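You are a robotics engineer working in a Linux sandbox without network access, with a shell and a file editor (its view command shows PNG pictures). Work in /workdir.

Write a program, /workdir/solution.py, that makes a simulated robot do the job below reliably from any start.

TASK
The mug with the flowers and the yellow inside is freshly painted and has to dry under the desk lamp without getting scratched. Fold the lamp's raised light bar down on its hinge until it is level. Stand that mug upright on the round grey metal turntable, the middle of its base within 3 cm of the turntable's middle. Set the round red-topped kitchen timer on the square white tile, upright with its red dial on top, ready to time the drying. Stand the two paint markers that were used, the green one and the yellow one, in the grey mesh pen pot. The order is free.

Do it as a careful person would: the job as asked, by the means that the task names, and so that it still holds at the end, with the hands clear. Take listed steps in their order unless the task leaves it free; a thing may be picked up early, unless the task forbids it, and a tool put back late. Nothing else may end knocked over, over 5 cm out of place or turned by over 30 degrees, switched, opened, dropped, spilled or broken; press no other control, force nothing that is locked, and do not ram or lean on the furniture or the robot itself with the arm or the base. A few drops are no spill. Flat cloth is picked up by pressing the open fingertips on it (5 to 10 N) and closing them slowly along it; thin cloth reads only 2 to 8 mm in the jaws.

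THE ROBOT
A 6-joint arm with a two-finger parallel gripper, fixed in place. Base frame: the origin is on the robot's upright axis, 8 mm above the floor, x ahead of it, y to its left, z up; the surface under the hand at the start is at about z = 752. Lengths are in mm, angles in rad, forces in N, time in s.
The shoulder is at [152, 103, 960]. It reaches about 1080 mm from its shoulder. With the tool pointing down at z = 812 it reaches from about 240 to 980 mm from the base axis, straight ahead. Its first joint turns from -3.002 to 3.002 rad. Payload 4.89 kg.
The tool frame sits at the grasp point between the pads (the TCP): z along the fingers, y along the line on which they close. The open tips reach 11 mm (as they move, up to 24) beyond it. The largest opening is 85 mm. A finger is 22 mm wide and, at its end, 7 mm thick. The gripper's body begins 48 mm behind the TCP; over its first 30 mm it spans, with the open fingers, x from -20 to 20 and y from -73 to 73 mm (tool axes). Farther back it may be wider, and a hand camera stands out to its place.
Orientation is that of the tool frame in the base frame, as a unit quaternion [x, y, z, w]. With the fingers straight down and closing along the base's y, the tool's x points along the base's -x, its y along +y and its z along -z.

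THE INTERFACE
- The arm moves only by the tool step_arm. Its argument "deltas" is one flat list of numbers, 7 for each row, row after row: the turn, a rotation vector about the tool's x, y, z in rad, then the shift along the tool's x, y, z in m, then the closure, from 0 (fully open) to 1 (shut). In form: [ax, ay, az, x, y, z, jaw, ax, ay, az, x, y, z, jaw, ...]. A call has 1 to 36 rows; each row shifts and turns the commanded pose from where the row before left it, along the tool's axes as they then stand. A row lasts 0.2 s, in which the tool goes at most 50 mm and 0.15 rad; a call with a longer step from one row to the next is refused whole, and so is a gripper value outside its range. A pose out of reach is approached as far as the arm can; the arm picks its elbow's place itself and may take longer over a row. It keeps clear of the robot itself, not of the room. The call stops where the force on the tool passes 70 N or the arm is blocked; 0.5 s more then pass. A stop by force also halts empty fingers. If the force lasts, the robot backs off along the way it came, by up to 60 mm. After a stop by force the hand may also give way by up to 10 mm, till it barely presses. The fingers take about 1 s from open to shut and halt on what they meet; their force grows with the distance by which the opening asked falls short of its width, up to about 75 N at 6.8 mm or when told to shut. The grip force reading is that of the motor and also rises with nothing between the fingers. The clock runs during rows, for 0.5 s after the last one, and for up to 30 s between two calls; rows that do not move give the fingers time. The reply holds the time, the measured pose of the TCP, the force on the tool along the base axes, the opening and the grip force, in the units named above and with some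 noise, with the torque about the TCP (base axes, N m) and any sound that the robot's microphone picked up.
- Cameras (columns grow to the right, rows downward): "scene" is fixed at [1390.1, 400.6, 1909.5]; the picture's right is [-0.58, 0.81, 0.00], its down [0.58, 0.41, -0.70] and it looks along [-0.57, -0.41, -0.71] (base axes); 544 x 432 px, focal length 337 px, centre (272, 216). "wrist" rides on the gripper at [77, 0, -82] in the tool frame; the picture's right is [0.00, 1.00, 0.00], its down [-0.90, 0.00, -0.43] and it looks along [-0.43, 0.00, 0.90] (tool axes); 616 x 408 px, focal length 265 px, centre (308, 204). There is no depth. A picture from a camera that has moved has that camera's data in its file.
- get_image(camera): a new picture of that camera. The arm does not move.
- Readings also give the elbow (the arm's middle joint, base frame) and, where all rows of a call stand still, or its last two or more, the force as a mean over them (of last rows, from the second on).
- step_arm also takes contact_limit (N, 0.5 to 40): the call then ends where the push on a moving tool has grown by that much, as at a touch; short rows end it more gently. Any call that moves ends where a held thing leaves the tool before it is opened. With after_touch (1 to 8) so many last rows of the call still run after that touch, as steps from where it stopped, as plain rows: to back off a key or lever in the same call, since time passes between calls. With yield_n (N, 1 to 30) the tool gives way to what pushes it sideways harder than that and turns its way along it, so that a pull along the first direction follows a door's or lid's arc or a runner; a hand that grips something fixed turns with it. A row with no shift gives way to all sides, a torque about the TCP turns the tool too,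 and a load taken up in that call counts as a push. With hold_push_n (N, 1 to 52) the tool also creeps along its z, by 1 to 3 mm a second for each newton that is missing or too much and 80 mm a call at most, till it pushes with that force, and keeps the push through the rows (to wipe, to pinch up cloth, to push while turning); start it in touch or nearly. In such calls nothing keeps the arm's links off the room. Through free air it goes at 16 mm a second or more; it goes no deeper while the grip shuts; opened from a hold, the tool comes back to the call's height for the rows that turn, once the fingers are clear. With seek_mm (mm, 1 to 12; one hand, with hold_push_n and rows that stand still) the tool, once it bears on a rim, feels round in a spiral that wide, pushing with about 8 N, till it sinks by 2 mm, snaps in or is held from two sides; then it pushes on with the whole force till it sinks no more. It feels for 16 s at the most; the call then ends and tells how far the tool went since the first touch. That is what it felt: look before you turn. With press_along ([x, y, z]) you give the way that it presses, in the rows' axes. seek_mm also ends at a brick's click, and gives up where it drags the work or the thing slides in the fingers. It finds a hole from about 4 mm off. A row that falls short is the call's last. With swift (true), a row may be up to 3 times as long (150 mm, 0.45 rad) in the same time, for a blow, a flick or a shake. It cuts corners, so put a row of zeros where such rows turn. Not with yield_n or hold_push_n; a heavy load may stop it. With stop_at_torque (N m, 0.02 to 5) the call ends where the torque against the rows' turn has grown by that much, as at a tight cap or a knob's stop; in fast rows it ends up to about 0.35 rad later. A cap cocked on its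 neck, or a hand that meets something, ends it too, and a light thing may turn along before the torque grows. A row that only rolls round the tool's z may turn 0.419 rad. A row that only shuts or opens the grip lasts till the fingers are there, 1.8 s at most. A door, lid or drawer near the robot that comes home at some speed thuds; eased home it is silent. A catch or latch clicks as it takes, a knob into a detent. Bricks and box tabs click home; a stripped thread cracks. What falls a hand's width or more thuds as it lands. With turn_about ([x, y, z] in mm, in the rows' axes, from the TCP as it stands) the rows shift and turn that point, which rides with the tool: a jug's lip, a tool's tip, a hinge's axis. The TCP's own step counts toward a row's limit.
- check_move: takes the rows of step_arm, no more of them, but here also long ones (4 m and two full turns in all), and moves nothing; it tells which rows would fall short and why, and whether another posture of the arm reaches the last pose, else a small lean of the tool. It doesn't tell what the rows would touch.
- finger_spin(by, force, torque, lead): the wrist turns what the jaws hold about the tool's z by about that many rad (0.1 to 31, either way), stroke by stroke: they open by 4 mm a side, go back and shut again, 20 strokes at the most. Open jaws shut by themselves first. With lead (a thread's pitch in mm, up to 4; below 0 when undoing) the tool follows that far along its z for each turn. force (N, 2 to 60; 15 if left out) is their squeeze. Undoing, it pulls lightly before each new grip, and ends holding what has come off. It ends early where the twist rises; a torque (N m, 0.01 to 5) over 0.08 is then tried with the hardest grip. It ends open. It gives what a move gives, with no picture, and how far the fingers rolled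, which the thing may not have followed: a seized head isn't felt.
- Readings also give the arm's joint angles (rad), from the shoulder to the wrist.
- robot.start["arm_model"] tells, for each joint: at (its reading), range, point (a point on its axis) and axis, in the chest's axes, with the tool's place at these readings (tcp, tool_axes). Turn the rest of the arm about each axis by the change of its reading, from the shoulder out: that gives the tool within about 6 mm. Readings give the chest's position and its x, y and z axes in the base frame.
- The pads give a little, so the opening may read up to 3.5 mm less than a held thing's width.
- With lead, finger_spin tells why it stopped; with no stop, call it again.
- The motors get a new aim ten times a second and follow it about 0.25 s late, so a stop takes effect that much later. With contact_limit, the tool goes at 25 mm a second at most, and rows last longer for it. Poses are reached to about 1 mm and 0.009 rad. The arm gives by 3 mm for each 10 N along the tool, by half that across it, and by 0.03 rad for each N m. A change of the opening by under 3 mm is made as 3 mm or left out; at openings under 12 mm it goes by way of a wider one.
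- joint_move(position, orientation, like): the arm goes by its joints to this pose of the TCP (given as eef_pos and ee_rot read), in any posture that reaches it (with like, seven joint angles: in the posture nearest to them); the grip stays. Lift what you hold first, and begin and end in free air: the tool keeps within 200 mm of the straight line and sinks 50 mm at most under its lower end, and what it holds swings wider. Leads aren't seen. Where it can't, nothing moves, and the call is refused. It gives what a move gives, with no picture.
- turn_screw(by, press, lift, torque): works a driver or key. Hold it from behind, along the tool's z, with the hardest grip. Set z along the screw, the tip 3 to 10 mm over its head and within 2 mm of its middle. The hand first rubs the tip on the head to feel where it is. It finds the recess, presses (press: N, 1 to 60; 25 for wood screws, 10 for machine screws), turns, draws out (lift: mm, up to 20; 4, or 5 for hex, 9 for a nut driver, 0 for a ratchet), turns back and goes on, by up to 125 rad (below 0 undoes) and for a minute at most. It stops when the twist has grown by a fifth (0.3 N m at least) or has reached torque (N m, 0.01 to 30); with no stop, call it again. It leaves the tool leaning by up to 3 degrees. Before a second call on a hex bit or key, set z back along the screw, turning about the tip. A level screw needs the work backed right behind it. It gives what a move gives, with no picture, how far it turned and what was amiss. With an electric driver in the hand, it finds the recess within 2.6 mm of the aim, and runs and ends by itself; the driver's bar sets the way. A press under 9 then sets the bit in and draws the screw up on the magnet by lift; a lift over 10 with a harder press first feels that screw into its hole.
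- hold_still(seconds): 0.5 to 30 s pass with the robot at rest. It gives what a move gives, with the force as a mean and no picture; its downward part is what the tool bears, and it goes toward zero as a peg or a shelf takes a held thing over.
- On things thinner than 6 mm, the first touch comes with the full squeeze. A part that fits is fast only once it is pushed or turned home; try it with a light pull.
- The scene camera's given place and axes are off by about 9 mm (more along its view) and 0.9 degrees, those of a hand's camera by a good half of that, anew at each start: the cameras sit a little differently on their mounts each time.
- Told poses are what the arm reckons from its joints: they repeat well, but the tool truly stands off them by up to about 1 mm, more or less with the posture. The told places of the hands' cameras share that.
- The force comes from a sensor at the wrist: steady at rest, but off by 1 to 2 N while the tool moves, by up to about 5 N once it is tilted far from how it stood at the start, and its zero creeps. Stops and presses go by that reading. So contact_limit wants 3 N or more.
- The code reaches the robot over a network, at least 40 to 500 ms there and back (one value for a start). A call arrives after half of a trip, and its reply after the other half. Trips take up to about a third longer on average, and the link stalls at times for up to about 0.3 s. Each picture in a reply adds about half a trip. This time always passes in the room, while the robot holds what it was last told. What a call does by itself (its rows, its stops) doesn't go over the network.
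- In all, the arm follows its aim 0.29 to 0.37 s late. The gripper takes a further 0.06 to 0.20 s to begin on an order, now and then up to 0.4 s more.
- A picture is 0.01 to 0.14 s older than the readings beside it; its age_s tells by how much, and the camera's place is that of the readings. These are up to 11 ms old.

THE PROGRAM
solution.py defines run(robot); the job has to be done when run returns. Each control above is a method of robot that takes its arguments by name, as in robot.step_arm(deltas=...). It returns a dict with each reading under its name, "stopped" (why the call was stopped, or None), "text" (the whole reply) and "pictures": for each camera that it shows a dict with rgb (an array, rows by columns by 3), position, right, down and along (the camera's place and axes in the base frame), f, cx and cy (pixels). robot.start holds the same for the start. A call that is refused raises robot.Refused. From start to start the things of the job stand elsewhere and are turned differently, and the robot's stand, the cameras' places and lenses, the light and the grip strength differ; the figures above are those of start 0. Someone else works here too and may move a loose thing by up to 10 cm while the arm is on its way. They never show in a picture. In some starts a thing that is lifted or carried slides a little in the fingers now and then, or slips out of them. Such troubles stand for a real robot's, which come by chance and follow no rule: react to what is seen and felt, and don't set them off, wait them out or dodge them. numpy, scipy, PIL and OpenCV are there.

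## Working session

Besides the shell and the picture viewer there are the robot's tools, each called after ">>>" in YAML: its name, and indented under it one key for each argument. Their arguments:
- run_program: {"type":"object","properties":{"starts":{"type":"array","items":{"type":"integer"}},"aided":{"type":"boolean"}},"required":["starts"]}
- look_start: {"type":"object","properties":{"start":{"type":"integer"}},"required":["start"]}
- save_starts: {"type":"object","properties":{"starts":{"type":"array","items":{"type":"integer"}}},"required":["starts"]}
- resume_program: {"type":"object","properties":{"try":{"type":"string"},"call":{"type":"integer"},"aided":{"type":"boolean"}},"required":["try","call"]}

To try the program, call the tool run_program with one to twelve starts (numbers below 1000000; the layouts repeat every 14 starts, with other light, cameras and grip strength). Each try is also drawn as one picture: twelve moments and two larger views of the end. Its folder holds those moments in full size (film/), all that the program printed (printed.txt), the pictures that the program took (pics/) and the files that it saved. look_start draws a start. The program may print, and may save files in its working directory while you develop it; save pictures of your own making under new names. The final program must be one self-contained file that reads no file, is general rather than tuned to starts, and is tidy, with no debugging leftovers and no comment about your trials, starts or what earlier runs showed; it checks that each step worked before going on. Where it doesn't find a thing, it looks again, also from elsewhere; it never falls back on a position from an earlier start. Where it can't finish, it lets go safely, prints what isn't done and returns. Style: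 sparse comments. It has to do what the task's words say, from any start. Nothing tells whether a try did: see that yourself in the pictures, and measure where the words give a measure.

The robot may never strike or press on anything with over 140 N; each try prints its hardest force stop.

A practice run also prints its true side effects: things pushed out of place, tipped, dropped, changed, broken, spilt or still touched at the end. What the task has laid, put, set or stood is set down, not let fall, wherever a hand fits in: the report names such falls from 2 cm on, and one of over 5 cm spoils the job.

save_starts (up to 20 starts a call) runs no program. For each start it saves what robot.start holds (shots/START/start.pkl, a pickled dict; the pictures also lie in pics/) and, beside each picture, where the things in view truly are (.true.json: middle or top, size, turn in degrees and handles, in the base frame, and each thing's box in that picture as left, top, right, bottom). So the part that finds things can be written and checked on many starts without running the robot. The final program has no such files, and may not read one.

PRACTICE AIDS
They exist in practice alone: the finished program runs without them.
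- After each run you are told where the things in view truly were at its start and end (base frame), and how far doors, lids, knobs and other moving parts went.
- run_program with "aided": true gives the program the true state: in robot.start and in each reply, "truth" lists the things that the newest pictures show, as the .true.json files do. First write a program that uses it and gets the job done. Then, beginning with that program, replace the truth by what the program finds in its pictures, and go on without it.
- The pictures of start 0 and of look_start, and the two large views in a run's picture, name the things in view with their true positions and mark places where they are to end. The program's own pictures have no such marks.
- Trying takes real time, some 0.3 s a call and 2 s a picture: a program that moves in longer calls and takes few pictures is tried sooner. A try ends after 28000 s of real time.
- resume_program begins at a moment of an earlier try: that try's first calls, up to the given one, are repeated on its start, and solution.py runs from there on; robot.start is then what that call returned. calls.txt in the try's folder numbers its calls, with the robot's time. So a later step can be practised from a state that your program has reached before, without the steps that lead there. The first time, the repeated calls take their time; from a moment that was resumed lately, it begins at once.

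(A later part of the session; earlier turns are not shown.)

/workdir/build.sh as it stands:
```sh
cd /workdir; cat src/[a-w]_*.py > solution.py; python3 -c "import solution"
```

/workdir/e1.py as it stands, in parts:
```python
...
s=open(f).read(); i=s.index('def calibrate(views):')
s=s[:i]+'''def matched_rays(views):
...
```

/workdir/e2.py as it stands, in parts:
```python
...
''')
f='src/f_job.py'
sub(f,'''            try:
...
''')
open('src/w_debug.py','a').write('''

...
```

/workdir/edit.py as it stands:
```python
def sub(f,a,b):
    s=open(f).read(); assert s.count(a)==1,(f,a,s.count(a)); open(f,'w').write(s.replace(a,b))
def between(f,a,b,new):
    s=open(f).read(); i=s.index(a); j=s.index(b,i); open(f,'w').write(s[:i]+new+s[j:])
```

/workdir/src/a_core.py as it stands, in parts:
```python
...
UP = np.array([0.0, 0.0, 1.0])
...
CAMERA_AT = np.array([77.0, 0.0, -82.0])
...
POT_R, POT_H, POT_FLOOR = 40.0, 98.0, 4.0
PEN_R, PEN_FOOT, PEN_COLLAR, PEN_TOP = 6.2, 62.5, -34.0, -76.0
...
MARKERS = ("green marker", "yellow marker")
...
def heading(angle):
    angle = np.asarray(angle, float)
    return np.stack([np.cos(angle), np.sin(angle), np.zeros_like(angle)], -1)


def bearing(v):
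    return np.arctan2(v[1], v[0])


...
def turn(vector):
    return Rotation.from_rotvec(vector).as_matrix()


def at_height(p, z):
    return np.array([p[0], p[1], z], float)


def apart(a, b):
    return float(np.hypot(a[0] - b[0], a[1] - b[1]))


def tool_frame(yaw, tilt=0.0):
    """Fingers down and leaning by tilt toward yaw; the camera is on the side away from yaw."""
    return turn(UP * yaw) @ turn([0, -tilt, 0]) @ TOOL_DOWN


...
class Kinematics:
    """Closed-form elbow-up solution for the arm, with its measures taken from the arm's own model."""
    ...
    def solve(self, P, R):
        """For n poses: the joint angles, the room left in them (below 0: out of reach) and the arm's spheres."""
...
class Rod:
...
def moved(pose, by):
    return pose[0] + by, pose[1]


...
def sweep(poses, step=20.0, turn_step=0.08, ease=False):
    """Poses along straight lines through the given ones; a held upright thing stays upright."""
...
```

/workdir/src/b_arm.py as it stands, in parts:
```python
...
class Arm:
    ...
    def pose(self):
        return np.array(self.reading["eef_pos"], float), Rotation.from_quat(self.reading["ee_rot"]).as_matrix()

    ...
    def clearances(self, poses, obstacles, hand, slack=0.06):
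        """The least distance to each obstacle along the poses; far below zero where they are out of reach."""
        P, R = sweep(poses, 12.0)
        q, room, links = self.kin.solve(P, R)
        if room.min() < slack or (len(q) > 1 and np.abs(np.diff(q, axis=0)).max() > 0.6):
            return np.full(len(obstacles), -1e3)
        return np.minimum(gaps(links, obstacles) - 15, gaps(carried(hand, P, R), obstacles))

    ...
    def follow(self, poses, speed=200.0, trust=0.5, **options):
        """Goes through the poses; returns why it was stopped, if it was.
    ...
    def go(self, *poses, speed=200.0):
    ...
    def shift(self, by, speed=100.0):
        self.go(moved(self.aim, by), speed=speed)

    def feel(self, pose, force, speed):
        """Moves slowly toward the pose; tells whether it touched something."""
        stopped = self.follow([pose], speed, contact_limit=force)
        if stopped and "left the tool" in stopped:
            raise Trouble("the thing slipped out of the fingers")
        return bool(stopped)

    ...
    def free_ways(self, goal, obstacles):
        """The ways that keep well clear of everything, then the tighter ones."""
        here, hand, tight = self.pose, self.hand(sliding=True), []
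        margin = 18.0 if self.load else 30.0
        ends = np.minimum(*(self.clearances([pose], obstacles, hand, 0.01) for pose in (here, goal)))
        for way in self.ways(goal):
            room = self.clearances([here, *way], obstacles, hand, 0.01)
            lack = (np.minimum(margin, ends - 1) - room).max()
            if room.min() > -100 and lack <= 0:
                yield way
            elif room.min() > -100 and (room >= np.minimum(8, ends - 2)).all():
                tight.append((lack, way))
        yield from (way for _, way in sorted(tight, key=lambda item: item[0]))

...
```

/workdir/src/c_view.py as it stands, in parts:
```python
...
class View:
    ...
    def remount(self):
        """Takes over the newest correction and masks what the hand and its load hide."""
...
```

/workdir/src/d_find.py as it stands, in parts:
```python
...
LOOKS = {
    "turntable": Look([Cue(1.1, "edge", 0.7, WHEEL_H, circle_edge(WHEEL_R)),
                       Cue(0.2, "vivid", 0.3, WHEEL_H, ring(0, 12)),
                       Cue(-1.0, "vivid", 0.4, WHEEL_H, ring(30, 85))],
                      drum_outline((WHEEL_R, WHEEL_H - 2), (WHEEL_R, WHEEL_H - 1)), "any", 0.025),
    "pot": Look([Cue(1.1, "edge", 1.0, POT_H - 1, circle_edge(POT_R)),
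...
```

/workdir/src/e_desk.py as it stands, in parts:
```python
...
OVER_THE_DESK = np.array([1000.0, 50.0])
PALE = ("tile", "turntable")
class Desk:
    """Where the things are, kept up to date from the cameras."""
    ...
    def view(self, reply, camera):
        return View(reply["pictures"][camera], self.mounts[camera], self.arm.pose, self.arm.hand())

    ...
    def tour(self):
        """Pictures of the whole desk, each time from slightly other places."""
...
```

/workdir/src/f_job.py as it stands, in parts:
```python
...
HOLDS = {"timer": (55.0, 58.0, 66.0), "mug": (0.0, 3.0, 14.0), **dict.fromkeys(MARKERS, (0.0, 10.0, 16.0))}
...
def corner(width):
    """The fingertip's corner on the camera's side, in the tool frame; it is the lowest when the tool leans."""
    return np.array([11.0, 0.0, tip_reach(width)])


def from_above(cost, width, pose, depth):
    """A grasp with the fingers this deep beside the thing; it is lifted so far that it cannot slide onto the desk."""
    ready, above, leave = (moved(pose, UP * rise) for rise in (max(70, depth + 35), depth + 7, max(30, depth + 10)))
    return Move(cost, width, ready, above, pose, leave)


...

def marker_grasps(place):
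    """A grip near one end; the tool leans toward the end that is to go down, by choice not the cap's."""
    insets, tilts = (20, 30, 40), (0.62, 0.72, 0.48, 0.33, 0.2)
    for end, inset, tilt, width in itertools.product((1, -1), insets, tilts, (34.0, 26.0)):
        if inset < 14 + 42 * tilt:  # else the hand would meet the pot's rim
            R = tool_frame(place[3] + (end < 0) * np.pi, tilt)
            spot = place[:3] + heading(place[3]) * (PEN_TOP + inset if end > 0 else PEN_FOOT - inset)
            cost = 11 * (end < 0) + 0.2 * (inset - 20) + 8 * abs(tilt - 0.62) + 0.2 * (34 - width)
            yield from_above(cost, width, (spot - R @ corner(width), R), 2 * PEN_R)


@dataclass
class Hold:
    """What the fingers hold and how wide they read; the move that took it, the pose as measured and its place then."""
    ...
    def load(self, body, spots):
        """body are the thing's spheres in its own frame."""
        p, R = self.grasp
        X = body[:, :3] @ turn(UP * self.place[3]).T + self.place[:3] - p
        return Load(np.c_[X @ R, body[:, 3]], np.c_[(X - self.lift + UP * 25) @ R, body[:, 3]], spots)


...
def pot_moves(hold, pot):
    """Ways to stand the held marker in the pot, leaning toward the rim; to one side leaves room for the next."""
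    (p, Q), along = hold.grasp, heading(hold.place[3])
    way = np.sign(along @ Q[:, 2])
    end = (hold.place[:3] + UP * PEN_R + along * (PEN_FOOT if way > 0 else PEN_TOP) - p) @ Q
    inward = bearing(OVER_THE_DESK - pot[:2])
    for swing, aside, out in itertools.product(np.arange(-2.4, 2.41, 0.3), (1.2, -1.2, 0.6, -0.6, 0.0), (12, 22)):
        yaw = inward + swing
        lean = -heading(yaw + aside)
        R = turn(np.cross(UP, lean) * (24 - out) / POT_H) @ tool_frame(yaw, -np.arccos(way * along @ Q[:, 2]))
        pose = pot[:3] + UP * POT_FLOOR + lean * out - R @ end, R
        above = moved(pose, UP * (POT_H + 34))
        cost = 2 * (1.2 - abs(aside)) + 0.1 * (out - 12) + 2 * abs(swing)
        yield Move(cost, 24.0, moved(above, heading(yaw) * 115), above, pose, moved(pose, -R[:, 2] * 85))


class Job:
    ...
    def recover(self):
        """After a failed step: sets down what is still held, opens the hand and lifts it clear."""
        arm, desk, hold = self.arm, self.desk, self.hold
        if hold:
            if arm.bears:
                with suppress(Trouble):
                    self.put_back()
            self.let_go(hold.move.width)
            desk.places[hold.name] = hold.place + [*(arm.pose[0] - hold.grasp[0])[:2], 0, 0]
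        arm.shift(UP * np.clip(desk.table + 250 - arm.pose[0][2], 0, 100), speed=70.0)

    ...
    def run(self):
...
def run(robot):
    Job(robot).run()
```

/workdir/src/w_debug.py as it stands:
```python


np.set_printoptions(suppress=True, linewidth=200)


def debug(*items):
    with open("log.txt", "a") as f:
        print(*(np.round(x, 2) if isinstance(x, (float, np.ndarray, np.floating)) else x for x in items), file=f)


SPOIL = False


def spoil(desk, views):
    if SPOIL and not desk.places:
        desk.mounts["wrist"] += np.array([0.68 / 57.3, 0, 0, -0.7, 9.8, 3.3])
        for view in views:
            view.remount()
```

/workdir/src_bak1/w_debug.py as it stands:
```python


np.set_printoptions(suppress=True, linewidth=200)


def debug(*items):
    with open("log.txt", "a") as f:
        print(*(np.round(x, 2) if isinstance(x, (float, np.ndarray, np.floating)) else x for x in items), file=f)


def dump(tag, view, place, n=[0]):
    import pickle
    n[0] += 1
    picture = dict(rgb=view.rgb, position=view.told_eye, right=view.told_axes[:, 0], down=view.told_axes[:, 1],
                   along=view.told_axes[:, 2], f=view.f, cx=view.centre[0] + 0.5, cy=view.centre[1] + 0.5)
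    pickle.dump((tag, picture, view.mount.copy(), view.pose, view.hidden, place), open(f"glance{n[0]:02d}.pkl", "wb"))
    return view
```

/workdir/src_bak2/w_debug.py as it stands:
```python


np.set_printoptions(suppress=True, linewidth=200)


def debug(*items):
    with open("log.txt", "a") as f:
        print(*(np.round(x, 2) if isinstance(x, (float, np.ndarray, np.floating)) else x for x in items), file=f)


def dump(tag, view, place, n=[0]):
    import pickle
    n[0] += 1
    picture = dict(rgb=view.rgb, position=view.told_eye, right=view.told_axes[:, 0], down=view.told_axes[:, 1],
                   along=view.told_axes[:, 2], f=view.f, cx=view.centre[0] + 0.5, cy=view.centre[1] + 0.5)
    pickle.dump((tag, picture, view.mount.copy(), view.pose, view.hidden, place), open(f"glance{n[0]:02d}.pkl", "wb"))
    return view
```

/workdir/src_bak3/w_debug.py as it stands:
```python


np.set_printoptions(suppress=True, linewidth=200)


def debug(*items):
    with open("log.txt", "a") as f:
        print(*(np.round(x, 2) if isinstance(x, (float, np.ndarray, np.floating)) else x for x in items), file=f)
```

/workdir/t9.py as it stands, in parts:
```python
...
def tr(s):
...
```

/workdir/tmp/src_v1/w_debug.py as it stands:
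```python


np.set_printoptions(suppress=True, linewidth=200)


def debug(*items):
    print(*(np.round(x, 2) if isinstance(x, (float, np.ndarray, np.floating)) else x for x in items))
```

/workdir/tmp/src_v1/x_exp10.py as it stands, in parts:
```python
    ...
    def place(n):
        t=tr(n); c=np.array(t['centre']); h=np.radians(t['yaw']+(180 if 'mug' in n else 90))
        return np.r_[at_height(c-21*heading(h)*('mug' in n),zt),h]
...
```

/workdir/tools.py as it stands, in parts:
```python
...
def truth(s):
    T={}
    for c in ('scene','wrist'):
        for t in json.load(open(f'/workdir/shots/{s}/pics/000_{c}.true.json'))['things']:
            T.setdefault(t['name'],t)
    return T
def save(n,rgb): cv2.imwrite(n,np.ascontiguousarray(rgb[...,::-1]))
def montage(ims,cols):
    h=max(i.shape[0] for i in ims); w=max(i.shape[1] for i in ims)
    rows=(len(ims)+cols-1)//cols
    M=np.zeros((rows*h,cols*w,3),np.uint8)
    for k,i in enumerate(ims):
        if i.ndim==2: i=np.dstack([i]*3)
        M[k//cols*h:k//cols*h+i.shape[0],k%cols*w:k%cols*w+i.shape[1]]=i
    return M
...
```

View /workdir/tmp/a.png

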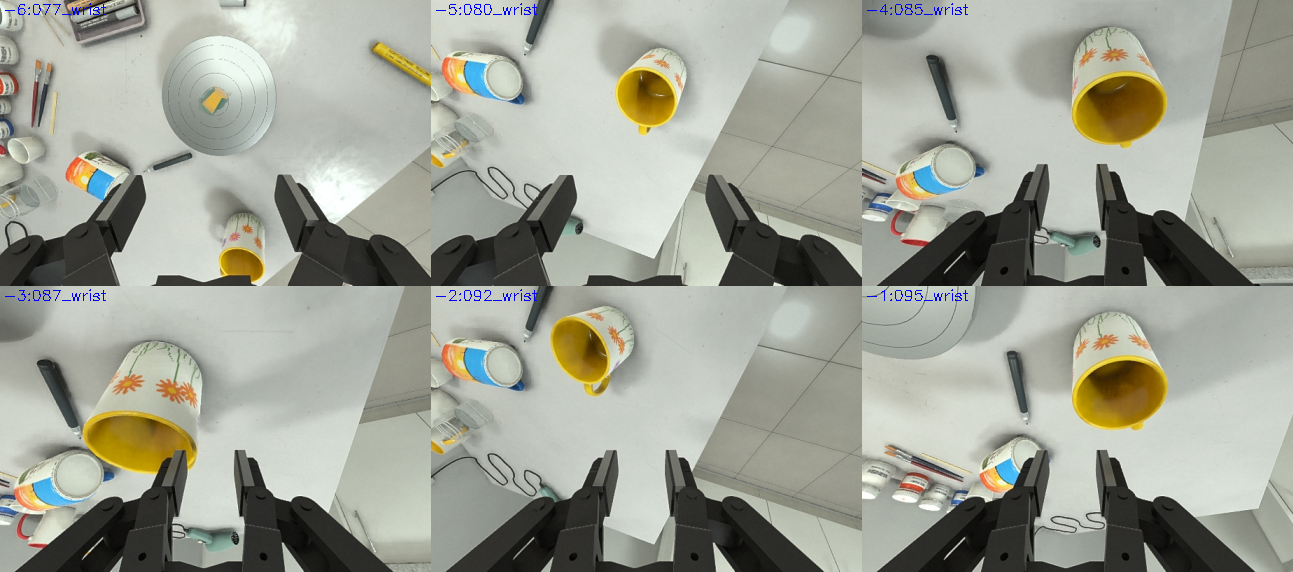

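```bash
cd /workdir && cat > e3.py <<'E'
from edit import *
f='src/b_arm.py'
sub(f,'''    def feel(self, pose''','''    def rise(self, most):
        """Lifts the hand, but no farther than it stays well within reach."""
        P, R = sweep([self.aim, moved(self.aim, UP * most)], 5.0)
        top = np.argmin(np.r_[self.kin.solve(P, R)[1] > 0.04, False]) - 1
        if top > 0:
            self.go((P[top], R[top]), speed=70.0)

    def feel(self, pose''')
sub(f,'''        ends = np.minimum(*(self.clearances([pose], obstacles, hand, 0.01) for pose in (here, goal)))
''','''        slack = min(0.01, self.kin.solve(*sweep([here]))[1][0] - 0.005)
        ends = np.minimum(*(self.clearances([pose], obstacles, hand, slack) for pose in (here, goal)))
''')
sub(f,'obstacles, hand, 0.01)\n            lack','obstacles, hand, slack)\n            lack')
sub('src/f_job.py','arm.shift(UP * np.clip(desk.table + 250 - arm.pose[0][2], 0, 100), speed=70.0)','arm.rise(np.clip(desk.table + 250 - arm.pose[0][2], 0, 100))')
E
python3 e3.py; cat > fuzz.py <<'E'
# whole job with perfect sight on a kinematic mock; random moves and slips
from t9 import *
import dev,sys,io,contextlib,traceback
dev.debug=lambda *a: None
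RAD={'timer':31,'mug':50,'turntable':90,'tile':62,'pot':40,'sponge':50,'lamp':85,'green marker':0,'yellow marker':0}
def frame(s):
    zt,t=tr(s); return t['turntable'][:3],turn(UP*np.radians(truth(s)['middle of the banding wheel']['yaw']))
L=np.array([(p[:3]-frame(s)[0])@frame(s)[1] for s in range(14) for p in tr(s)[1].values()])
LO,HI=L.min(0),L.max(0)
def discs(n,p):
    if n in MARKERS: return [(p[:3]+heading(p[3])*x,7) for x in range(-70,61,10)]
    if n=='mug': return [(p[:3],41),(p[:3]+heading(p[3])*65,18)]
    return [(p[:3],RAD[n])]
class V:
    def __init__(s,pose): s.pose=pose; s.eye=pose[0]+pose[1]@CAMERA_AT
class Mock:
    class Refused(Exception): pass
    def __init__(s,n,rng,pm,ps):
        s.start=load(n); s.rng=rng; s.zt,s.t=tr(n); s.o,s.F=frame(n); s.kin=Kinematics(s.start)
        sp=[v for k,v in truth(n).items() if 'sponge' in k]
        if sp: s.t['sponge']=np.r_[at_height(sp[0].get('centre',sp[0].get('top')),s.zt),np.radians(sp[0]['yaw'])]
        s.p=np.array(s.start['eef_pos'],float); s.R=Rotation.from_quat(s.start['ee_rot']).as_matrix(); s.w=85.
        s.held=None; s.potted={}; s.bar=np.radians(60); s.ev=[]; s.pm,s.ps=pm,ps; s.minroom=9; s.calls=0; s.target=None; s.count={}
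        s.rel=np.sign(-s.o@s.F)
    def free(s,n,p,gap=2,on=()):
        l=(p[:3]-s.o)@s.F
        if any((l[k]>HI[k]+8) if s.rel[k]>0 else (l[k]<LO[k]-8) for k in (0,1)): return False
        return all(apart(a,b)>ra+rb+gap for m,q in s.t.items() if m!=n and m not in on for a,ra in discs(n,p) for b,rb in discs(m,q))
    def maybe_move(s,n):
        if n not in s.t or n in ('lamp',) or s.count.get(('m',n)) or s.rng.random()>s.pm: return
        if n=='pot' and s.potted or s.t[n][2]>s.zt+3 or n in PALE and any(apart(s.t[m],s.t[n])<60 for m in ('mug','timer') if m in s.t): return
        for _ in range(20):
            q=s.t[n]+np.r_[heading(s.rng.uniform(0,7))*s.rng.uniform(40,100),s.rng.uniform(-.3,.3)]
            if s.free(n,q): s.ev.append(f'move {n} {np.round(q[:2])}'); s.t[n]=q; s.count['m',n]=1; return
    def drop(s):
        n,(gp,gR),pl=s.held; s.held=None; Q=s.R@gR.T; c=s.p+Q@(pl[:3]-gp); yaw=bearing(Q@heading(pl[3]))
        for k in range(400):
            q=np.r_[c[:2]+s.rng.normal(0,(15 if n in MARKERS else 3)+k/3,2),s.zt,yaw+s.rng.normal(0,.7 if n in MARKERS else .1)]
            if s.free(n,q,0): break
        s.t[n]=q; s.ev.append(f'slip {n} {np.round(q[:2])} yaw {q[3]:.2f} h {c[2]-s.zt:.0f}')
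    def check_move(s,deltas): return {'text':'ok'}
    def step_arm(s,deltas,**o):
        s.calls+=1; stopped=None
        for r in np.reshape(deltas,(-1,7)):
            p,R=s.p+s.R@r[3:6]*1000,s.R@turn(r[:3]); room=s.kin.solve(p[None],R[None])[1][0]; s.minroom=min(s.minroom,room)
            s.p,s.R=p,R; ask=(1-r[6])*85
            if s.held and ask>s.w:
                n,(gp,gR),pl=s.held; s.held=None; Q=s.R@gR.T; c=s.p+Q@(pl[:3]-gp); A=Q@turn(UP*pl[3])
                if n in MARKERS and apart(c,s.t['pot'])<45 and abs(A[2,0])>.7: s.potted[n]=Rod(*(c+A@[x,0,PEN_R] for x in (PEN_TOP,PEN_FOOT)),PEN_R+2)
                else: s.t[n]=np.r_[c,bearing(A[:,0])]
            if not s.held and s.target in HOLDS and abs(ask-HOLDS[s.target][0])<.1 and s.target in s.t:
                s.held=s.target,(s.p,s.R),s.t.pop(s.target); s.w={'timer':62,'mug':7}.get(s.target,12.9); s.target=None
            elif not s.held: s.w=11 if s.target=='lamp' and ask<1 else ask
            if s.held and not o and np.abs(r[:6]).max()>0 and s.count.get(s.held[0],0)<2 and s.rng.random()<s.ps:
                s.count[s.held[0]]=s.count.get(s.held[0],0)+1; s.drop(); s.w=ask; stopped='left the tool'; break
        return {'eef_pos':s.p,'ee_rot':Rotation.from_matrix(s.R).as_quat(),'grip_width':s.w,'stopped':stopped,'grasp_force':0,'t':0,'contact_force':0}
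def play(seed,pm=.12,ps=.02):
    rng=np.random.default_rng(seed); r=Mock(seed%14,rng,pm,ps)
    Desk.view=lambda d,reply,cam: V(d.arm.pose)
    J=Job(r); D,A=J.desk,J.arm; D.table=r.zt
    D.snap=lambda cam='wrist': V(A.pose)
    def discover(names,views):
        if views:
            for n in names:
                if n in r.t and n not in D.potted: D.places[n]=r.t[n].copy()
    D.discover=discover; D.survey=lambda: discover(LOOKS,D.tour())
    def review(view,wanted,span=140.):
        r.maybe_move(wanted)
        for n in D.places:
            if n in r.t and (n==wanted or np.linalg.norm(view.eye-r.t[n][:3])<400) and apart(r.t[n],D.places[n])<span: D.places[n]=r.t[n].copy()
        return wanted in r.t and apart(r.t[wanted],D.places[wanted])<1
    D.review=review
    def confirm(n):
        if not r.held and r.target is None: r.maybe_move(n)
        return apart(r.t[n],D.places[n])<5
    D.confirm=confirm
    def come_down(n,pose): A.follow([pose],25.,contact_limit=4); r.target=n; return 0.
    J.come_down=come_down
    def lower(pose,*a,**k): A.follow([pose],25.,contact_limit=4); return 0.
    A.lower=lower
    dev.marker_in_pot=lambda n,pot,views: r.potted.get(n)
    dev.fit_lamp=lambda place,views: np.r_[r.t['lamp'],r.bar]
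    def fit_(parts,views,lamp,*a): r.target='lamp'; r.bar=0.; return lamp,1.
    dev.fit=fit_
    out=io.StringIO()
    try:
        with contextlib.redirect_stdout(out): J.run()
    except Exception: out.write('CRASH '+traceback.format_exc()[-400:])
    lines=[l for l in out.getvalue().splitlines() if 'left the tool' not in l]
    home=np.linalg.norm(r.p-r.start['eef_pos'])<5
    return r,J,lines,home
if __name__=='__main__':
    for seed in range(*map(int,sys.argv[1:4])):
        t0=time.time(); r,J,lines,home=play(seed)
        ok=lines==['Done.'] and home
        print(seed,'OK' if ok else 'WARN' if lines[-1]=='Done.' else 'FAIL',f'{time.time()-t0:.0f}s room {r.minroom:.2f} events {len(r.ev)}','' if ok else f'home {home} {r.ev} {dict(Counter(lines))}',flush=True)
E
OMP_NUM_THREADS=1 timeout 300 python3 fuzz.py 0 6 1
```

```text
0 OK 3s room 0.05 events 8 
1 OK 2s room 0.02 events 4 
2 OK 2s room 0.04 events 6 
3 OK 3s room 0.09 events 7 
4 OK 2s room 0.10 events 5 
5 FAIL 5s room 0.08 events 13 home True ['slip timer [773.  71.] yaw 0.06 h 64', 'move timer [720.  31.]', 'slip timer [722.  52.] yaw -0.08 h 60', 'move turntable [882. 150.]', 'slip mug [821. 274.] yaw 1.05 h 108', 'move mug [847. 330.]', 'move pot [392.  23.]', 'move green marker [558. 113.]', 'slip green marker [549.  26.] yaw 0.23 h 132', 'slip green marker [532.  17.] yaw -0.28 h 105', 'slip yellow marker [535.  66.] yaw -0.30 h 147', 'slip yellow marker [530.  51.] yaw -0.18 h 156', 'move yellow marker [587.  98.]'] {'Trouble: there is no room for the hand.': 10, 'Not done: the green marker in the pen pot.': 1}
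```

```bash
cd /workdir && sed -i 's/pm=.12,ps=.02/pm=.05,ps=.007/' fuzz.py && (for k in 0 1; do OMP_NUM_THREADS=1 timeout 560 python3 fuzz.py $k 420 2 > tmp/fz$k.txt 2>&1 & done; wait); cat tmp/fz[01].txt | awk '{print $2}' | sort | uniq -c; cat tmp/fz[01].txt | awk '{s+=$7} END {print s/NR}'; cat tmp/fz[01].txt | sort -k5 -n | head -3 | cut -c1-60; grep -h -v " OK " tmp/fz[01].txt | sed 's/\[.move.*\] {/ {/; s/\[.slip.*\] {/ {/' | cut -c1-220
```

```text
     18 FAIL
    397 OK
      5 WARN
2.04762
121 OK 3s room 0.01 events 4 
125 OK 2s room 0.01 events 5 
389 OK 2s room 0.01 events 4 
12 FAIL 4s room 0.10 events 3 home True  {'Trouble: there is no room for the hand.': 9, 'Not done: the green marker in the pen pot.': 1}
14 FAIL 3s room 0.06 events 2 home True  {'Trouble: there is no room for the hand.': 9, 'Not done: the yellow marker in the pen pot.': 1}
16 FAIL 4s room 0.02 events 4 home True  {'Trouble: there is no room for the hand.': 8, 'Not done: the yellow marker in the pen pot.': 1}
56 FAIL 4s room 0.06 events 3 home True  {'Trouble: there is no room for the hand.': 9, 'Not done: the yellow marker in the pen pot.': 1}
114 FAIL 5s room 0.06 events 5 home True  {'Trouble: there is no room for the hand.': 8, 'Not done: the yellow marker in the pen pot.': 1}
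116 WARN 3s room 0.05 events 10 home True  {'Trouble: there is no room for the hand.': 3, 'Done.': 1}
136 FAIL 4s room 0.06 events 3 home True  {'Trouble: there is no room for the hand.': 9, 'Not done: the green marker in the pen pot.': 1}
228 WARN 3s room 0.10 events 3 home True  {'Trouble: there is no room for the hand.': 4, 'Done.': 1}
234 FAIL 3s room 0.06 events 3 home True  {'Trouble: there is no room for the hand.': 9, 'Not done: the green marker in the pen pot.': 1}
260 FAIL 4s room 0.07 events 6 home True  {'Trouble: there is no room for the hand.': 8, 'Not done: the green marker in the pen pot.': 1}
262 FAIL 3s room 0.06 events 5 home True  {'Trouble: there is no room for the hand.': 9, 'Not done: the green marker in the pen pot.': 1}
334 FAIL 4s room 0.10 events 2 home True  {'Trouble: there is no room for the hand.': 9, 'Not done: the yellow marker in the pen pot.': 1}
342 WARN 3s room 0.08 events 3 home True  {'Trouble: there is no room for the hand.': 4, 'Done.': 1}
364 FAIL 4s room 0.06 events 4 home True  {'Trouble: there is no room for the hand.': 9, 'Not done: the green marker in the pen pot.': 1}
404 FAIL 4s room 0.10 events 2 home True  {'Trouble: there is no room for the hand.': 9, 'Not done: the green marker in the pen pot.': 1}
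29 FAIL 5s room 0.02 events 3 home True  {'Trouble: there is no room for the hand.': 9, 'Not done: the yellow marker in the pen pot.': 1}
53 WARN 3s room 0.02 events 4 home True  {'Trouble: there is no room for the hand.': 1, 'Done.': 1}
239 WARN 4s room 0.02 events 3 home True  {'Trouble: there is no room for the hand.': 5, 'Done.': 1}
257 FAIL 3s room 0.08 events 3 home True  {'Trouble: there is no room for the hand.': 9, 'Not done: the green marker in the pen pot.': 1}
299 FAIL 4s room 0.08 events 4 home True  {'Trouble: there is no room for the hand.': 8, 'Not done: the green marker in the pen pot.': 1}
357 FAIL 3s room 0.11 events 3 home True  {'Trouble: there is no room for the hand.': 9, 'Not done: the green marker in the pen pot.': 1}
359 FAIL 4s room 0.04 events 4 home True  {'Trouble: there is no room for the hand.': 8, 'Not done: the yellow marker in the pen pot.': 1}
365 FAIL 5s room 0.02 events 5 home True  {'Trouble: there is no room for the hand.': 9, 'Not done: the yellow marker in the pen pot.': 1}
```

```bash
cd /workdir && cat > fuzzdraw.py <<'E'
from fuzz import *
seeds=[int(l.split()[0]) for f in glob.glob('tmp/fz[01].txt') for l in open(f) if ' FAIL ' in l or ' WARN ' in l]
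ims=[]
for seed in sorted(seeds)[:24]:
    snap={}
    old=Job.recover
    def rec(J):
        e=sys.exc_info()[1]
        if 'left the tool' not in str(e) and not snap: snap.update({k:v.copy() for k,v in J.arm.robot.t.items()}); snap['_']=str(J.hold and J.hold.name)
        old(J)
    Job.recover=rec; r,J,lines,home=play(seed); Job.recover=old
    im=np.full((260,260,3),255,np.uint8); held=snap.pop('_')
    ms=[n for n in MARKERS if n in snap]; c=snap[ms[0]][:2] if ms else snap['pot'][:2]
    px=lambda p:(int(130-(p[1]-c[1])*.6),int(130-(p[0]-c[0])*.6))
    for n,p in snap.items():
        col={'green marker':(0,160,0),'yellow marker':(220,180,0),'pot':(90,90,90),'timer':(255,0,0),'mug':(255,140,0),'sponge':(0,90,0)}.get(n,(150,150,255))
        for a,ra in discs(n,p): cv2.circle(im,px(a),int(ra*.6),col,1 if n=='tile' else -1)
    cv2.putText(im,f'{seed} {held} {np.round(c)}',(3,12),0,.4,(0,0,0),1); im[-1]=im[:,-1]=0; ims.append(im)
save('tmp/a.png',montage(ims,6))
E
OMP_NUM_THREADS=1 python3 fuzzdraw.py
```

```text
(no output)
```

View /workdir/tmp/a.png

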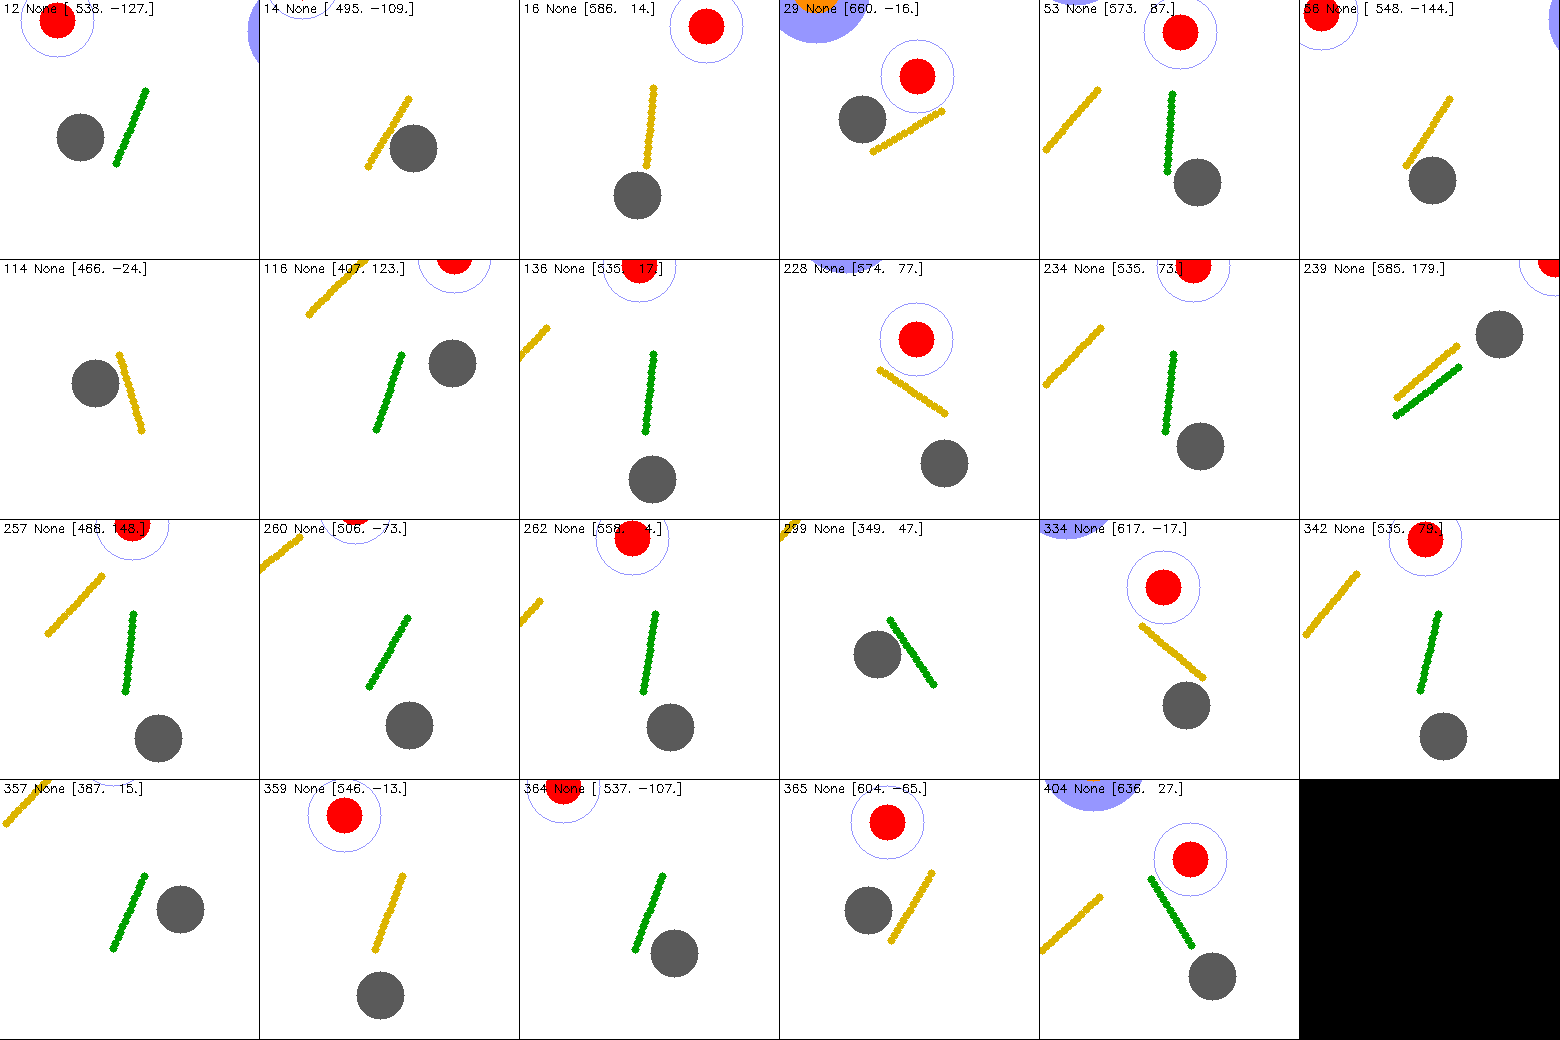

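```bash
cd /workdir && cat > e4.py <<'E'
from edit import *
f='src/f_job.py'
between(f,'def marker_grasps(place):','@dataclass\nclass Hold','''def marker_grasps(place):
    """A grip near one end; the tool leans toward the end that is to go down, by choice not the cap's."""
    insets, tilts = (20, 30, 40), (0.62, 0.72, 0.48, 0.33, 0.2)
    for end, inset, tilt, width, roll in itertools.product((1, -1), insets, tilts, (34.0, 26.0), (0.0, np.pi)):
        if inset < 14 + 42 * tilt:  # else the hand would meet the pot's rim
            R = tool_frame(place[3] + (end < 0) * np.pi, tilt)
            spot = place[:3] + heading(place[3]) * (PEN_TOP + inset if end > 0 else PEN_FOOT - inset)
            cost = 11 * (end < 0) + 0.2 * (inset - 20) + 8 * abs(tilt - 0.62) + 0.2 * (34 - width) + 3 * roll
            cost -= FORCE_ROLL * roll  # DEBUG
            yield from_above(cost, width, (spot - R @ corner(width), R @ turn(UP * roll)), 2 * PEN_R)


''')
between(f,'    way = np.sign(along @ Q[:, 2])','        pose = pot[:3] + UP * POT_FLOOR','''    way = np.sign(along @ Q[:, 2])
    end = (hold.place[:3] + UP * PEN_R + along * (PEN_FOOT if way > 0 else PEN_TOP) - p) @ Q
    upright = turn([0, np.pi / 2, 0]) @ turn(-UP * bearing(way * along)) @ Q
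    inward = bearing(OVER_THE_DESK - pot[:2])
    for swing, aside, out in itertools.product(np.arange(-2.4, 2.41, 0.3), (1.2, -1.2, 0.6, -0.6, 0.0), (12, 22)):
        yaw = inward + swing
        lean = -heading(yaw + aside)
        R = turn(np.cross(UP, lean) * (24 - out) / POT_H) @ turn(UP * yaw) @ upright
''')
between('src/w_debug.py','SPOIL = False','            view.remount()','FORCE_ROLL = 0\n')
sub('src/w_debug.py','            view.remount()\n','')
E
python3 e4.py; cat src/w_debug.py | tail -4; (for k in 0 1; do OMP_NUM_THREADS=1 timeout 575 python3 fuzz.py $k 420 2 > tmp/fz$k.txt 2>&1 & done; wait); cat tmp/fz[01].txt | awk '{print $2}' | sort | uniq -c; grep -h -v " OK " tmp/fz[01].txt | sed 's/\[.move.*\] {/ {/; s/\[.slip.*\] {/ {/' | cut -c1-220
```

```text
        print(*(np.round(x, 2) if isinstance(x, (float, np.ndarray, np.floating)) else x for x in items), file=f)


FORCE_ROLL = 0
      6 FAIL
    411 OK
      3 WARN
12 FAIL 6s room 0.09 events 5 home True  {'Trouble: there is no room for the hand.': 9, 'Not done: the yellow marker in the pen pot.': 1}
116 WARN 4s room 0.05 events 10 home True  {'Trouble: there is no room for the hand.': 3, 'Done.': 1}
334 FAIL 6s room 0.10 events 2 home True  {'Trouble: there is no room for the hand.': 9, 'Not done: the yellow marker in the pen pot.': 1}
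388 FAIL 5s room 0.06 events 2 home True  {'Trouble: there is no room for the hand.': 9, 'Not done: the yellow marker in the pen pot.': 1}
404 FAIL 6s room 0.10 events 2 home True  {'Trouble: there is no room for the hand.': 9, 'Not done: the green marker in the pen pot.': 1}
29 FAIL 7s room 0.02 events 3 home True  {'Trouble: there is no room for the hand.': 9, 'Not done: the yellow marker in the pen pot.': 1}
239 WARN 5s room 0.02 events 3 home True  {'Trouble: there is no room for the hand.': 5, 'Done.': 1}
299 FAIL 5s room 0.08 events 4 home True  {'Trouble: there is no room for the hand.': 8, 'Not done: the green marker in the pen pot.': 1}
357 WARN 5s room 0.11 events 3 home True  {'Trouble: there is no room for the hand.': 7, 'Done.': 1}
```

```bash
cd /workdir && OMP_NUM_THREADS=1 python3 fuzzdraw.py; sed -i 's/FORCE_ROLL = 0/FORCE_ROLL = 9/' src/w_debug.py && bash build.sh && (for k in 0 1; do OMP_NUM_THREADS=1 timeout 400 python3 fuzz.py $k 56 2 > tmp/fr$k.txt 2>&1 & done; wait); cat tmp/fr[01].txt | awk '{print $2}' | sort | uniq -c; grep -h -v " OK " tmp/fr[01].txt | cut -c1-320
```

```text
      2 FAIL
     52 OK
      2 WARN
3 WARN 4s room 0.06 events 5 home True ['slip timer [687. -27.] yaw 0.21 h 63', 'move mug [762. 457.]', 'slip green marker [520. -24.] yaw 0.18 h 195', 'slip green marker [416.  32.] yaw 2.31 h 212', 'move pot [335.  11.]'] {'Trouble: there is no room for the hand.': 3, 'Done.': 1}
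17 FAIL 6s room 0.06 events 6 home True ['slip timer [618. 100.] yaw 0.32 h 62', 'move tile [673. 116.]', 'slip green marker [482. -36.] yaw -1.50 h 198', 'slip green marker [501.  12.] yaw 1.66 h 195', 'move yellow marker [500. 219.]', 'slip yellow marker [409.  35.] yaw -0.69 h 198'] {'Trouble: there is no room for t
29 FAIL 7s room 0.02 events 3 home True ['move mug [903. 371.]', 'move yellow marker [667. 156.]', 'slip yellow marker [660. -16.] yaw -1.04 h 196'] {'Trouble: there is no room for the hand.': 9, 'Not done: the yellow marker in the pen pot.': 1}
35 WARN 6s room 0.09 events 5 home True ['slip timer [ 489. -187.] yaw 0.05 h 12', 'slip timer [ 490. -189.] yaw -0.03 h 3', 'slip yellow marker [ 375. -141.] yaw 0.55 h 198', 'move yellow marker [ 419. -165.]', 'slip yellow marker [ 425. -150.] yaw -0.46 h 218'] {'Trouble: there is no room for the hand.': 6, 'Done.': 
```

View /workdir/tmp/a.png

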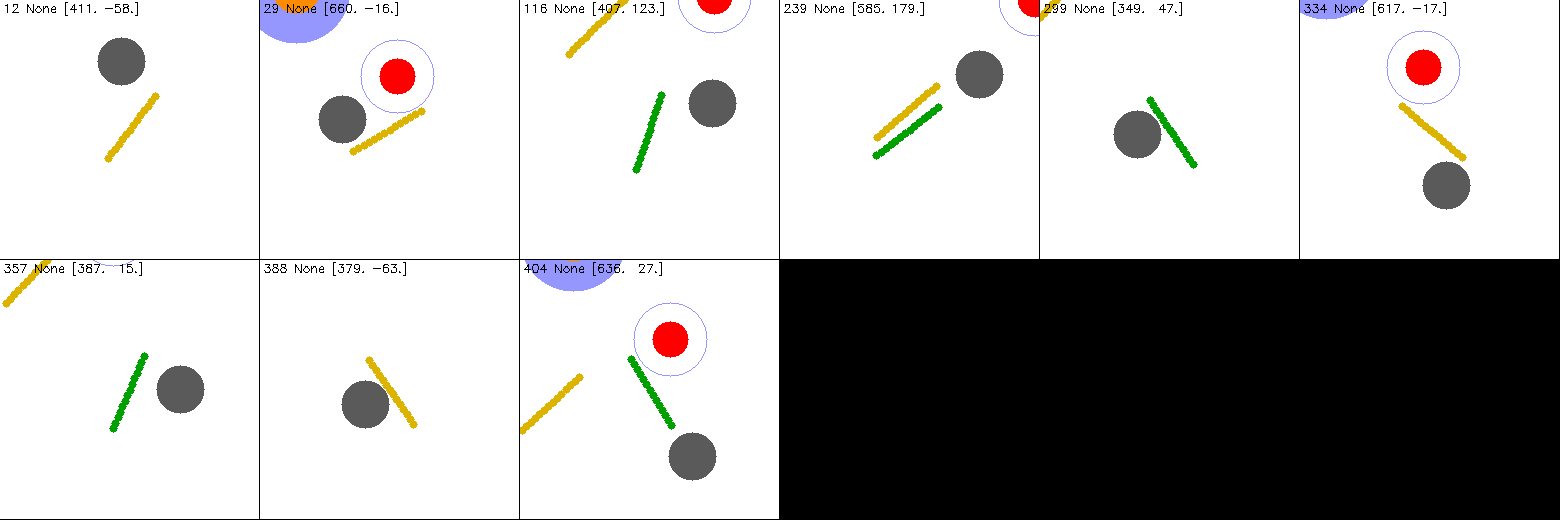

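>>> run_program:
  starts: [3011,3012,3014,3016,3020]

```text
start 3011: the program ran to its end; ended at 379 s after 235 calls; force stops 0; side effects: none; picture: runs/041_start3011/film.png
truly, at the start (base frame, mm): light bar of the lamp middle [755.0, -363.0, 1298.0], turned to 60.0 degrees (shut 0.0, open 60.0); daisy mug middle [882.0, 418.0, 818.0], turned -139.0 degrees; middle of the banding wheel top [895.0, 140.0, 832.0], turned -139.0 degrees; kitchen timer middle [477.0, -36.0, 787.0], turned 16.0 degrees; test tile middle [749.0, -28.0, 773.0], turned -131.0 degrees; new green paint marker middle [529.0, 101.0, 776.0], turned -139.0 degrees; pen pot middle [677.0, 64.0, 819.0], turned -58.0 degrees; yellow paint marker middle [619.0, 180.0, 776.0], turned -139.0 degrees
truly, at the end (base frame, mm): light bar of the lamp middle [817.0, -307.0, 1155.0], turned to 0.1 degrees (shut 0.0, open 60.0); daisy mug middle [907.0, 162.0, 880.0], turned -114.0 degrees; middle of the banding wheel top [895.0, 140.0, 832.0], turned -138.0 degrees; kitchen timer middle [750.0, -28.0, 793.0], turned 19.0 degrees; test tile middle [750.0, -28.0, 773.0], turned -131.0 degrees; pen pot middle [677.0, 64.0, 819.0], turned -58.0 degrees
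truly, parts that move: light bar of the lamp turns from 0 (shut) to 60 (open) degrees: 60 at the start, 0.1 to 60 on the way, 0.1 at the end; dial turns from 0 (shut) to 355 (open) degrees: 0 at the start, 0 to 0 on the way, 0 at the end; lamp switch turns from -10 (shut) to 10 (open) degrees: 10 at the start, 10 to 10 on the way, 10 at the end; wheel head turns from 0 (shut) to 360 (open) degrees: -0 at the start, -0 to 1.4 on the way, 0.6 at the end
Done.

start 3012: the program ran to its end; ended at 446 s after 242 calls; force stops 0; side effects: none; picture: runs/041_start3012/film.png
truly, at the start (base frame, mm): light bar of the lamp middle [788.0, -408.0, 1292.0], turned to 60.0 degrees (shut 0.0, open 60.0); daisy mug middle [980.0, 393.0, 812.0], turned -139.0 degrees; middle of the banding wheel top [930.0, 94.0, 826.0], turned -139.0 degrees; kitchen timer middle [560.0, -308.0, 781.0], turned 59.0 degrees; test tile middle [759.0, -81.0, 767.0], turned -108.0 degrees; new green paint marker middle [565.0, 57.0, 770.0], turned -139.0 degrees; pen pot middle [477.0, 34.0, 813.0], turned -137.0 degrees; yellow paint marker middle [655.0, 136.0, 770.0], turned -139.0 degrees
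truly, at the end (base frame, mm): light bar of the lamp middle [850.0, -352.0, 1150.0], turned to 0.4 degrees (shut 0.0, open 60.0); daisy mug middle [944.0, 115.0, 874.0], turned -127.0 degrees; middle of the banding wheel top [930.0, 94.0, 826.0], turned -140.0 degrees; kitchen timer middle [760.0, -81.0, 787.0], turned 78.0 degrees; test tile middle [759.0, -81.0, 767.0], turned -108.0 degrees; new green paint marker middle [469.0, 11.0, 830.0], turned -88.0 degrees; pen pot middle [477.0, 34.0, 813.0], turned -137.0 degrees; yellow paint marker middle [461.0, 54.0, 830.0], turned -72.0 degrees
truly, parts that move: light bar of the lamp turns from 0 (shut) to 60 (open) degrees: 60 at the start, 0.4 to 60 on the way, 0.4 at the end; dial turns from 0 (shut) to 355 (open) degrees: 0 at the start, 0 to 0.2 on the way, 0.2 at the end; wheel head turns from 0 (shut) to 360 (open) degrees: -0 at the start, -0.7 to -0 on the way, -0.7 at the end; lamp switch turns from -10 (shut) to 10 (open) degrees: 10 at the start, 10 to 10 on the way, 10 at the end
Done.

start 3014: the program ran to its end; ended at 436 s after 236 calls; force stops 0; side effects: none; picture: runs/041_start3014/film.png
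truly, at the start (base frame, mm): light bar of the lamp middle [748.0, -327.0, 1291.0], turned to 60.0 degrees (shut 0.0, open 60.0); daisy mug middle [754.0, 409.0, 811.0], turned -135.0 degrees; middle of the banding wheel top [860.0, 183.0, 825.0], turned -135.0 degrees; kitchen timer middle [540.0, -238.0, 780.0], turned 33.0 degrees; test tile middle [658.0, 65.0, 766.0], turned 5.0 degrees; new green paint marker middle [497.0, 124.0, 769.0], turned -135.0 degrees; pen pot middle [451.0, 19.0, 812.0], turned 29.0 degrees; yellow paint marker middle [583.0, 208.0, 769.0], turned -135.0 degrees
truly, at the end (base frame, mm): light bar of the lamp middle [807.0, -269.0, 1149.0], turned to 0.3 degrees (shut 0.0, open 60.0); daisy mug middle [872.0, 206.0, 873.0], turned -113.0 degrees; kitchen timer middle [659.0, 65.0, 786.0], turned 63.0 degrees; test tile middle [659.0, 65.0, 766.0], turned 5.0 degrees; new green paint marker middle [445.0, -2.0, 829.0], turned -87.0 degrees; pen pot middle [451.0, 19.0, 812.0], turned 29.0 degrees; yellow paint marker middle [437.0, 35.0, 829.0], turned -70.0 degrees
truly, parts that move: light bar of the lamp turns from 0 (shut) to 60 (open) degrees: 60 at the start, 0.3 to 60 on the way, 0.3 at the end; dial turns from 0 (shut) to 355 (open) degrees: 0 at the start, 0 to 0 on the way, 0 at the end; lamp switch turns from -10 (shut) to 10 (open) degrees: 10 at the start, 10 to 10 on the way, 10 at the end; wheel head turns from 0 (shut) to 360 (open) degrees: -0 at the start, -0.7 to -0 on the way, -0.7 at the end
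Done.

start 3016: the program ran to its end; ended at 450 s after 268 calls; force stops 0; side effects: none; picture: runs/041_start3016/film.png
truly, at the start (base frame, mm): light bar of the lamp middle [828.0, -278.0, 1282.0], turned to 60.0 degrees (shut 0.0, open 60.0); daisy mug middle [786.0, 433.0, 801.0], turned -130.0 degrees; middle of the banding wheel top [893.0, 241.0, 815.0], turned -130.0 degrees; kitchen timer middle [599.0, -227.0, 771.0], turned -99.0 degrees; test tile middle [719.0, 86.0, 756.0], turned 41.0 degrees; new green paint marker middle [537.0, 148.0, 760.0], turned -130.0 degrees; pen pot middle [390.0, 56.0, 802.0], turned -4.0 degrees; yellow paint marker middle [615.0, 240.0, 760.0], turned -130.0 degrees
truly, at the end (base frame, mm): light bar of the lamp middle [881.0, -214.0, 1139.0], turned to -0.0 degrees (shut 0.0, open 60.0); daisy mug middle [904.0, 264.0, 863.0], turned -108.0 degrees; kitchen timer middle [719.0, 86.0, 777.0], turned -77.0 degrees; test tile middle [719.0, 85.0, 756.0], turned 41.0 degrees; pen pot middle [390.0, 56.0, 802.0], turned -4.0 degrees; yellow paint marker middle [371.0, 70.0, 819.0], turned -56.0 degrees
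truly, parts that move: light bar of the lamp turns from 0 (shut) to 60 (open) degrees: 60 at the start, -0 to 60 on the way, -0 at the end; dial turns from 0 (shut) to 355 (open) degrees: 0 at the start, 0 to 0 on the way, 0 at the end; wheel head turns from 0 (shut) to 360 (open) degrees: -0 at the start, -0 to 0.9 on the way, 0.7 at the end; lamp switch turns from -10 (shut) to 10 (open) degrees: 10 at the start, 10 to 10 on the way, 10 at the end
Trouble: the arm was stopped (stopped in row 8: the held thing left the tool; the commanded pose is now the measured one).
Done.

start 3020: the program ran to its end; ended at 485 s after 241 calls; force stops 0; side effects: none; picture: runs/041_start3020/film.png
truly, at the start (base frame, mm): light bar of the lamp middle [777.0, -299.0, 1289.0], turned to 60.0 degrees (shut 0.0, open 60.0); daisy mug middle [841.0, 534.0, 809.0], turned -134.0 degrees; middle of the banding wheel top [873.0, 214.0, 823.0], turned -134.0 degrees; kitchen timer middle [448.0, -129.0, 778.0], turned 22.0 degrees; test tile middle [743.0, 34.0, 764.0], turned -126.0 degrees; new green paint marker middle [513.0, 144.0, 767.0], turned -134.0 degrees; pen pot middle [387.0, 13.0, 810.0], turned -85.0 degrees; yellow paint marker middle [595.0, 230.0, 767.0], turned -134.0 degrees
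truly, at the end (base frame, mm): light bar of the lamp middle [833.0, -239.0, 1147.0], turned to 0.4 degrees (shut 0.0, open 60.0); daisy mug middle [884.0, 237.0, 871.0], turned -110.0 degrees; kitchen timer middle [744.0, 34.0, 784.0], turned 42.0 degrees; test tile middle [743.0, 34.0, 764.0], turned -126.0 degrees; new green paint marker middle [380.0, -10.0, 827.0], turned -86.0 degrees; pen pot middle [387.0, 13.0, 810.0], turned -85.0 degrees; yellow paint marker middle [392.0, 35.0, 827.0], turned -121.0 degrees
truly, parts that move: light bar of the lamp turns from 0 (shut) to 60 (open) degrees: 60 at the start, 0.4 to 60 on the way, 0.4 at the end; dial turns from 0 (shut) to 355 (open) degrees: 0 at the start, 0 to 0.2 on the way, 0.2 at the end; lamp switch turns from -10 (shut) to 10 (open) degrees: 10 at the start, 10 to 10 on the way, 10 at the end; wheel head turns from 0 (shut) to 360 (open) degrees: -0 at the start, -0 to 0.6 on the way, 0.2 at the end
Done.
```

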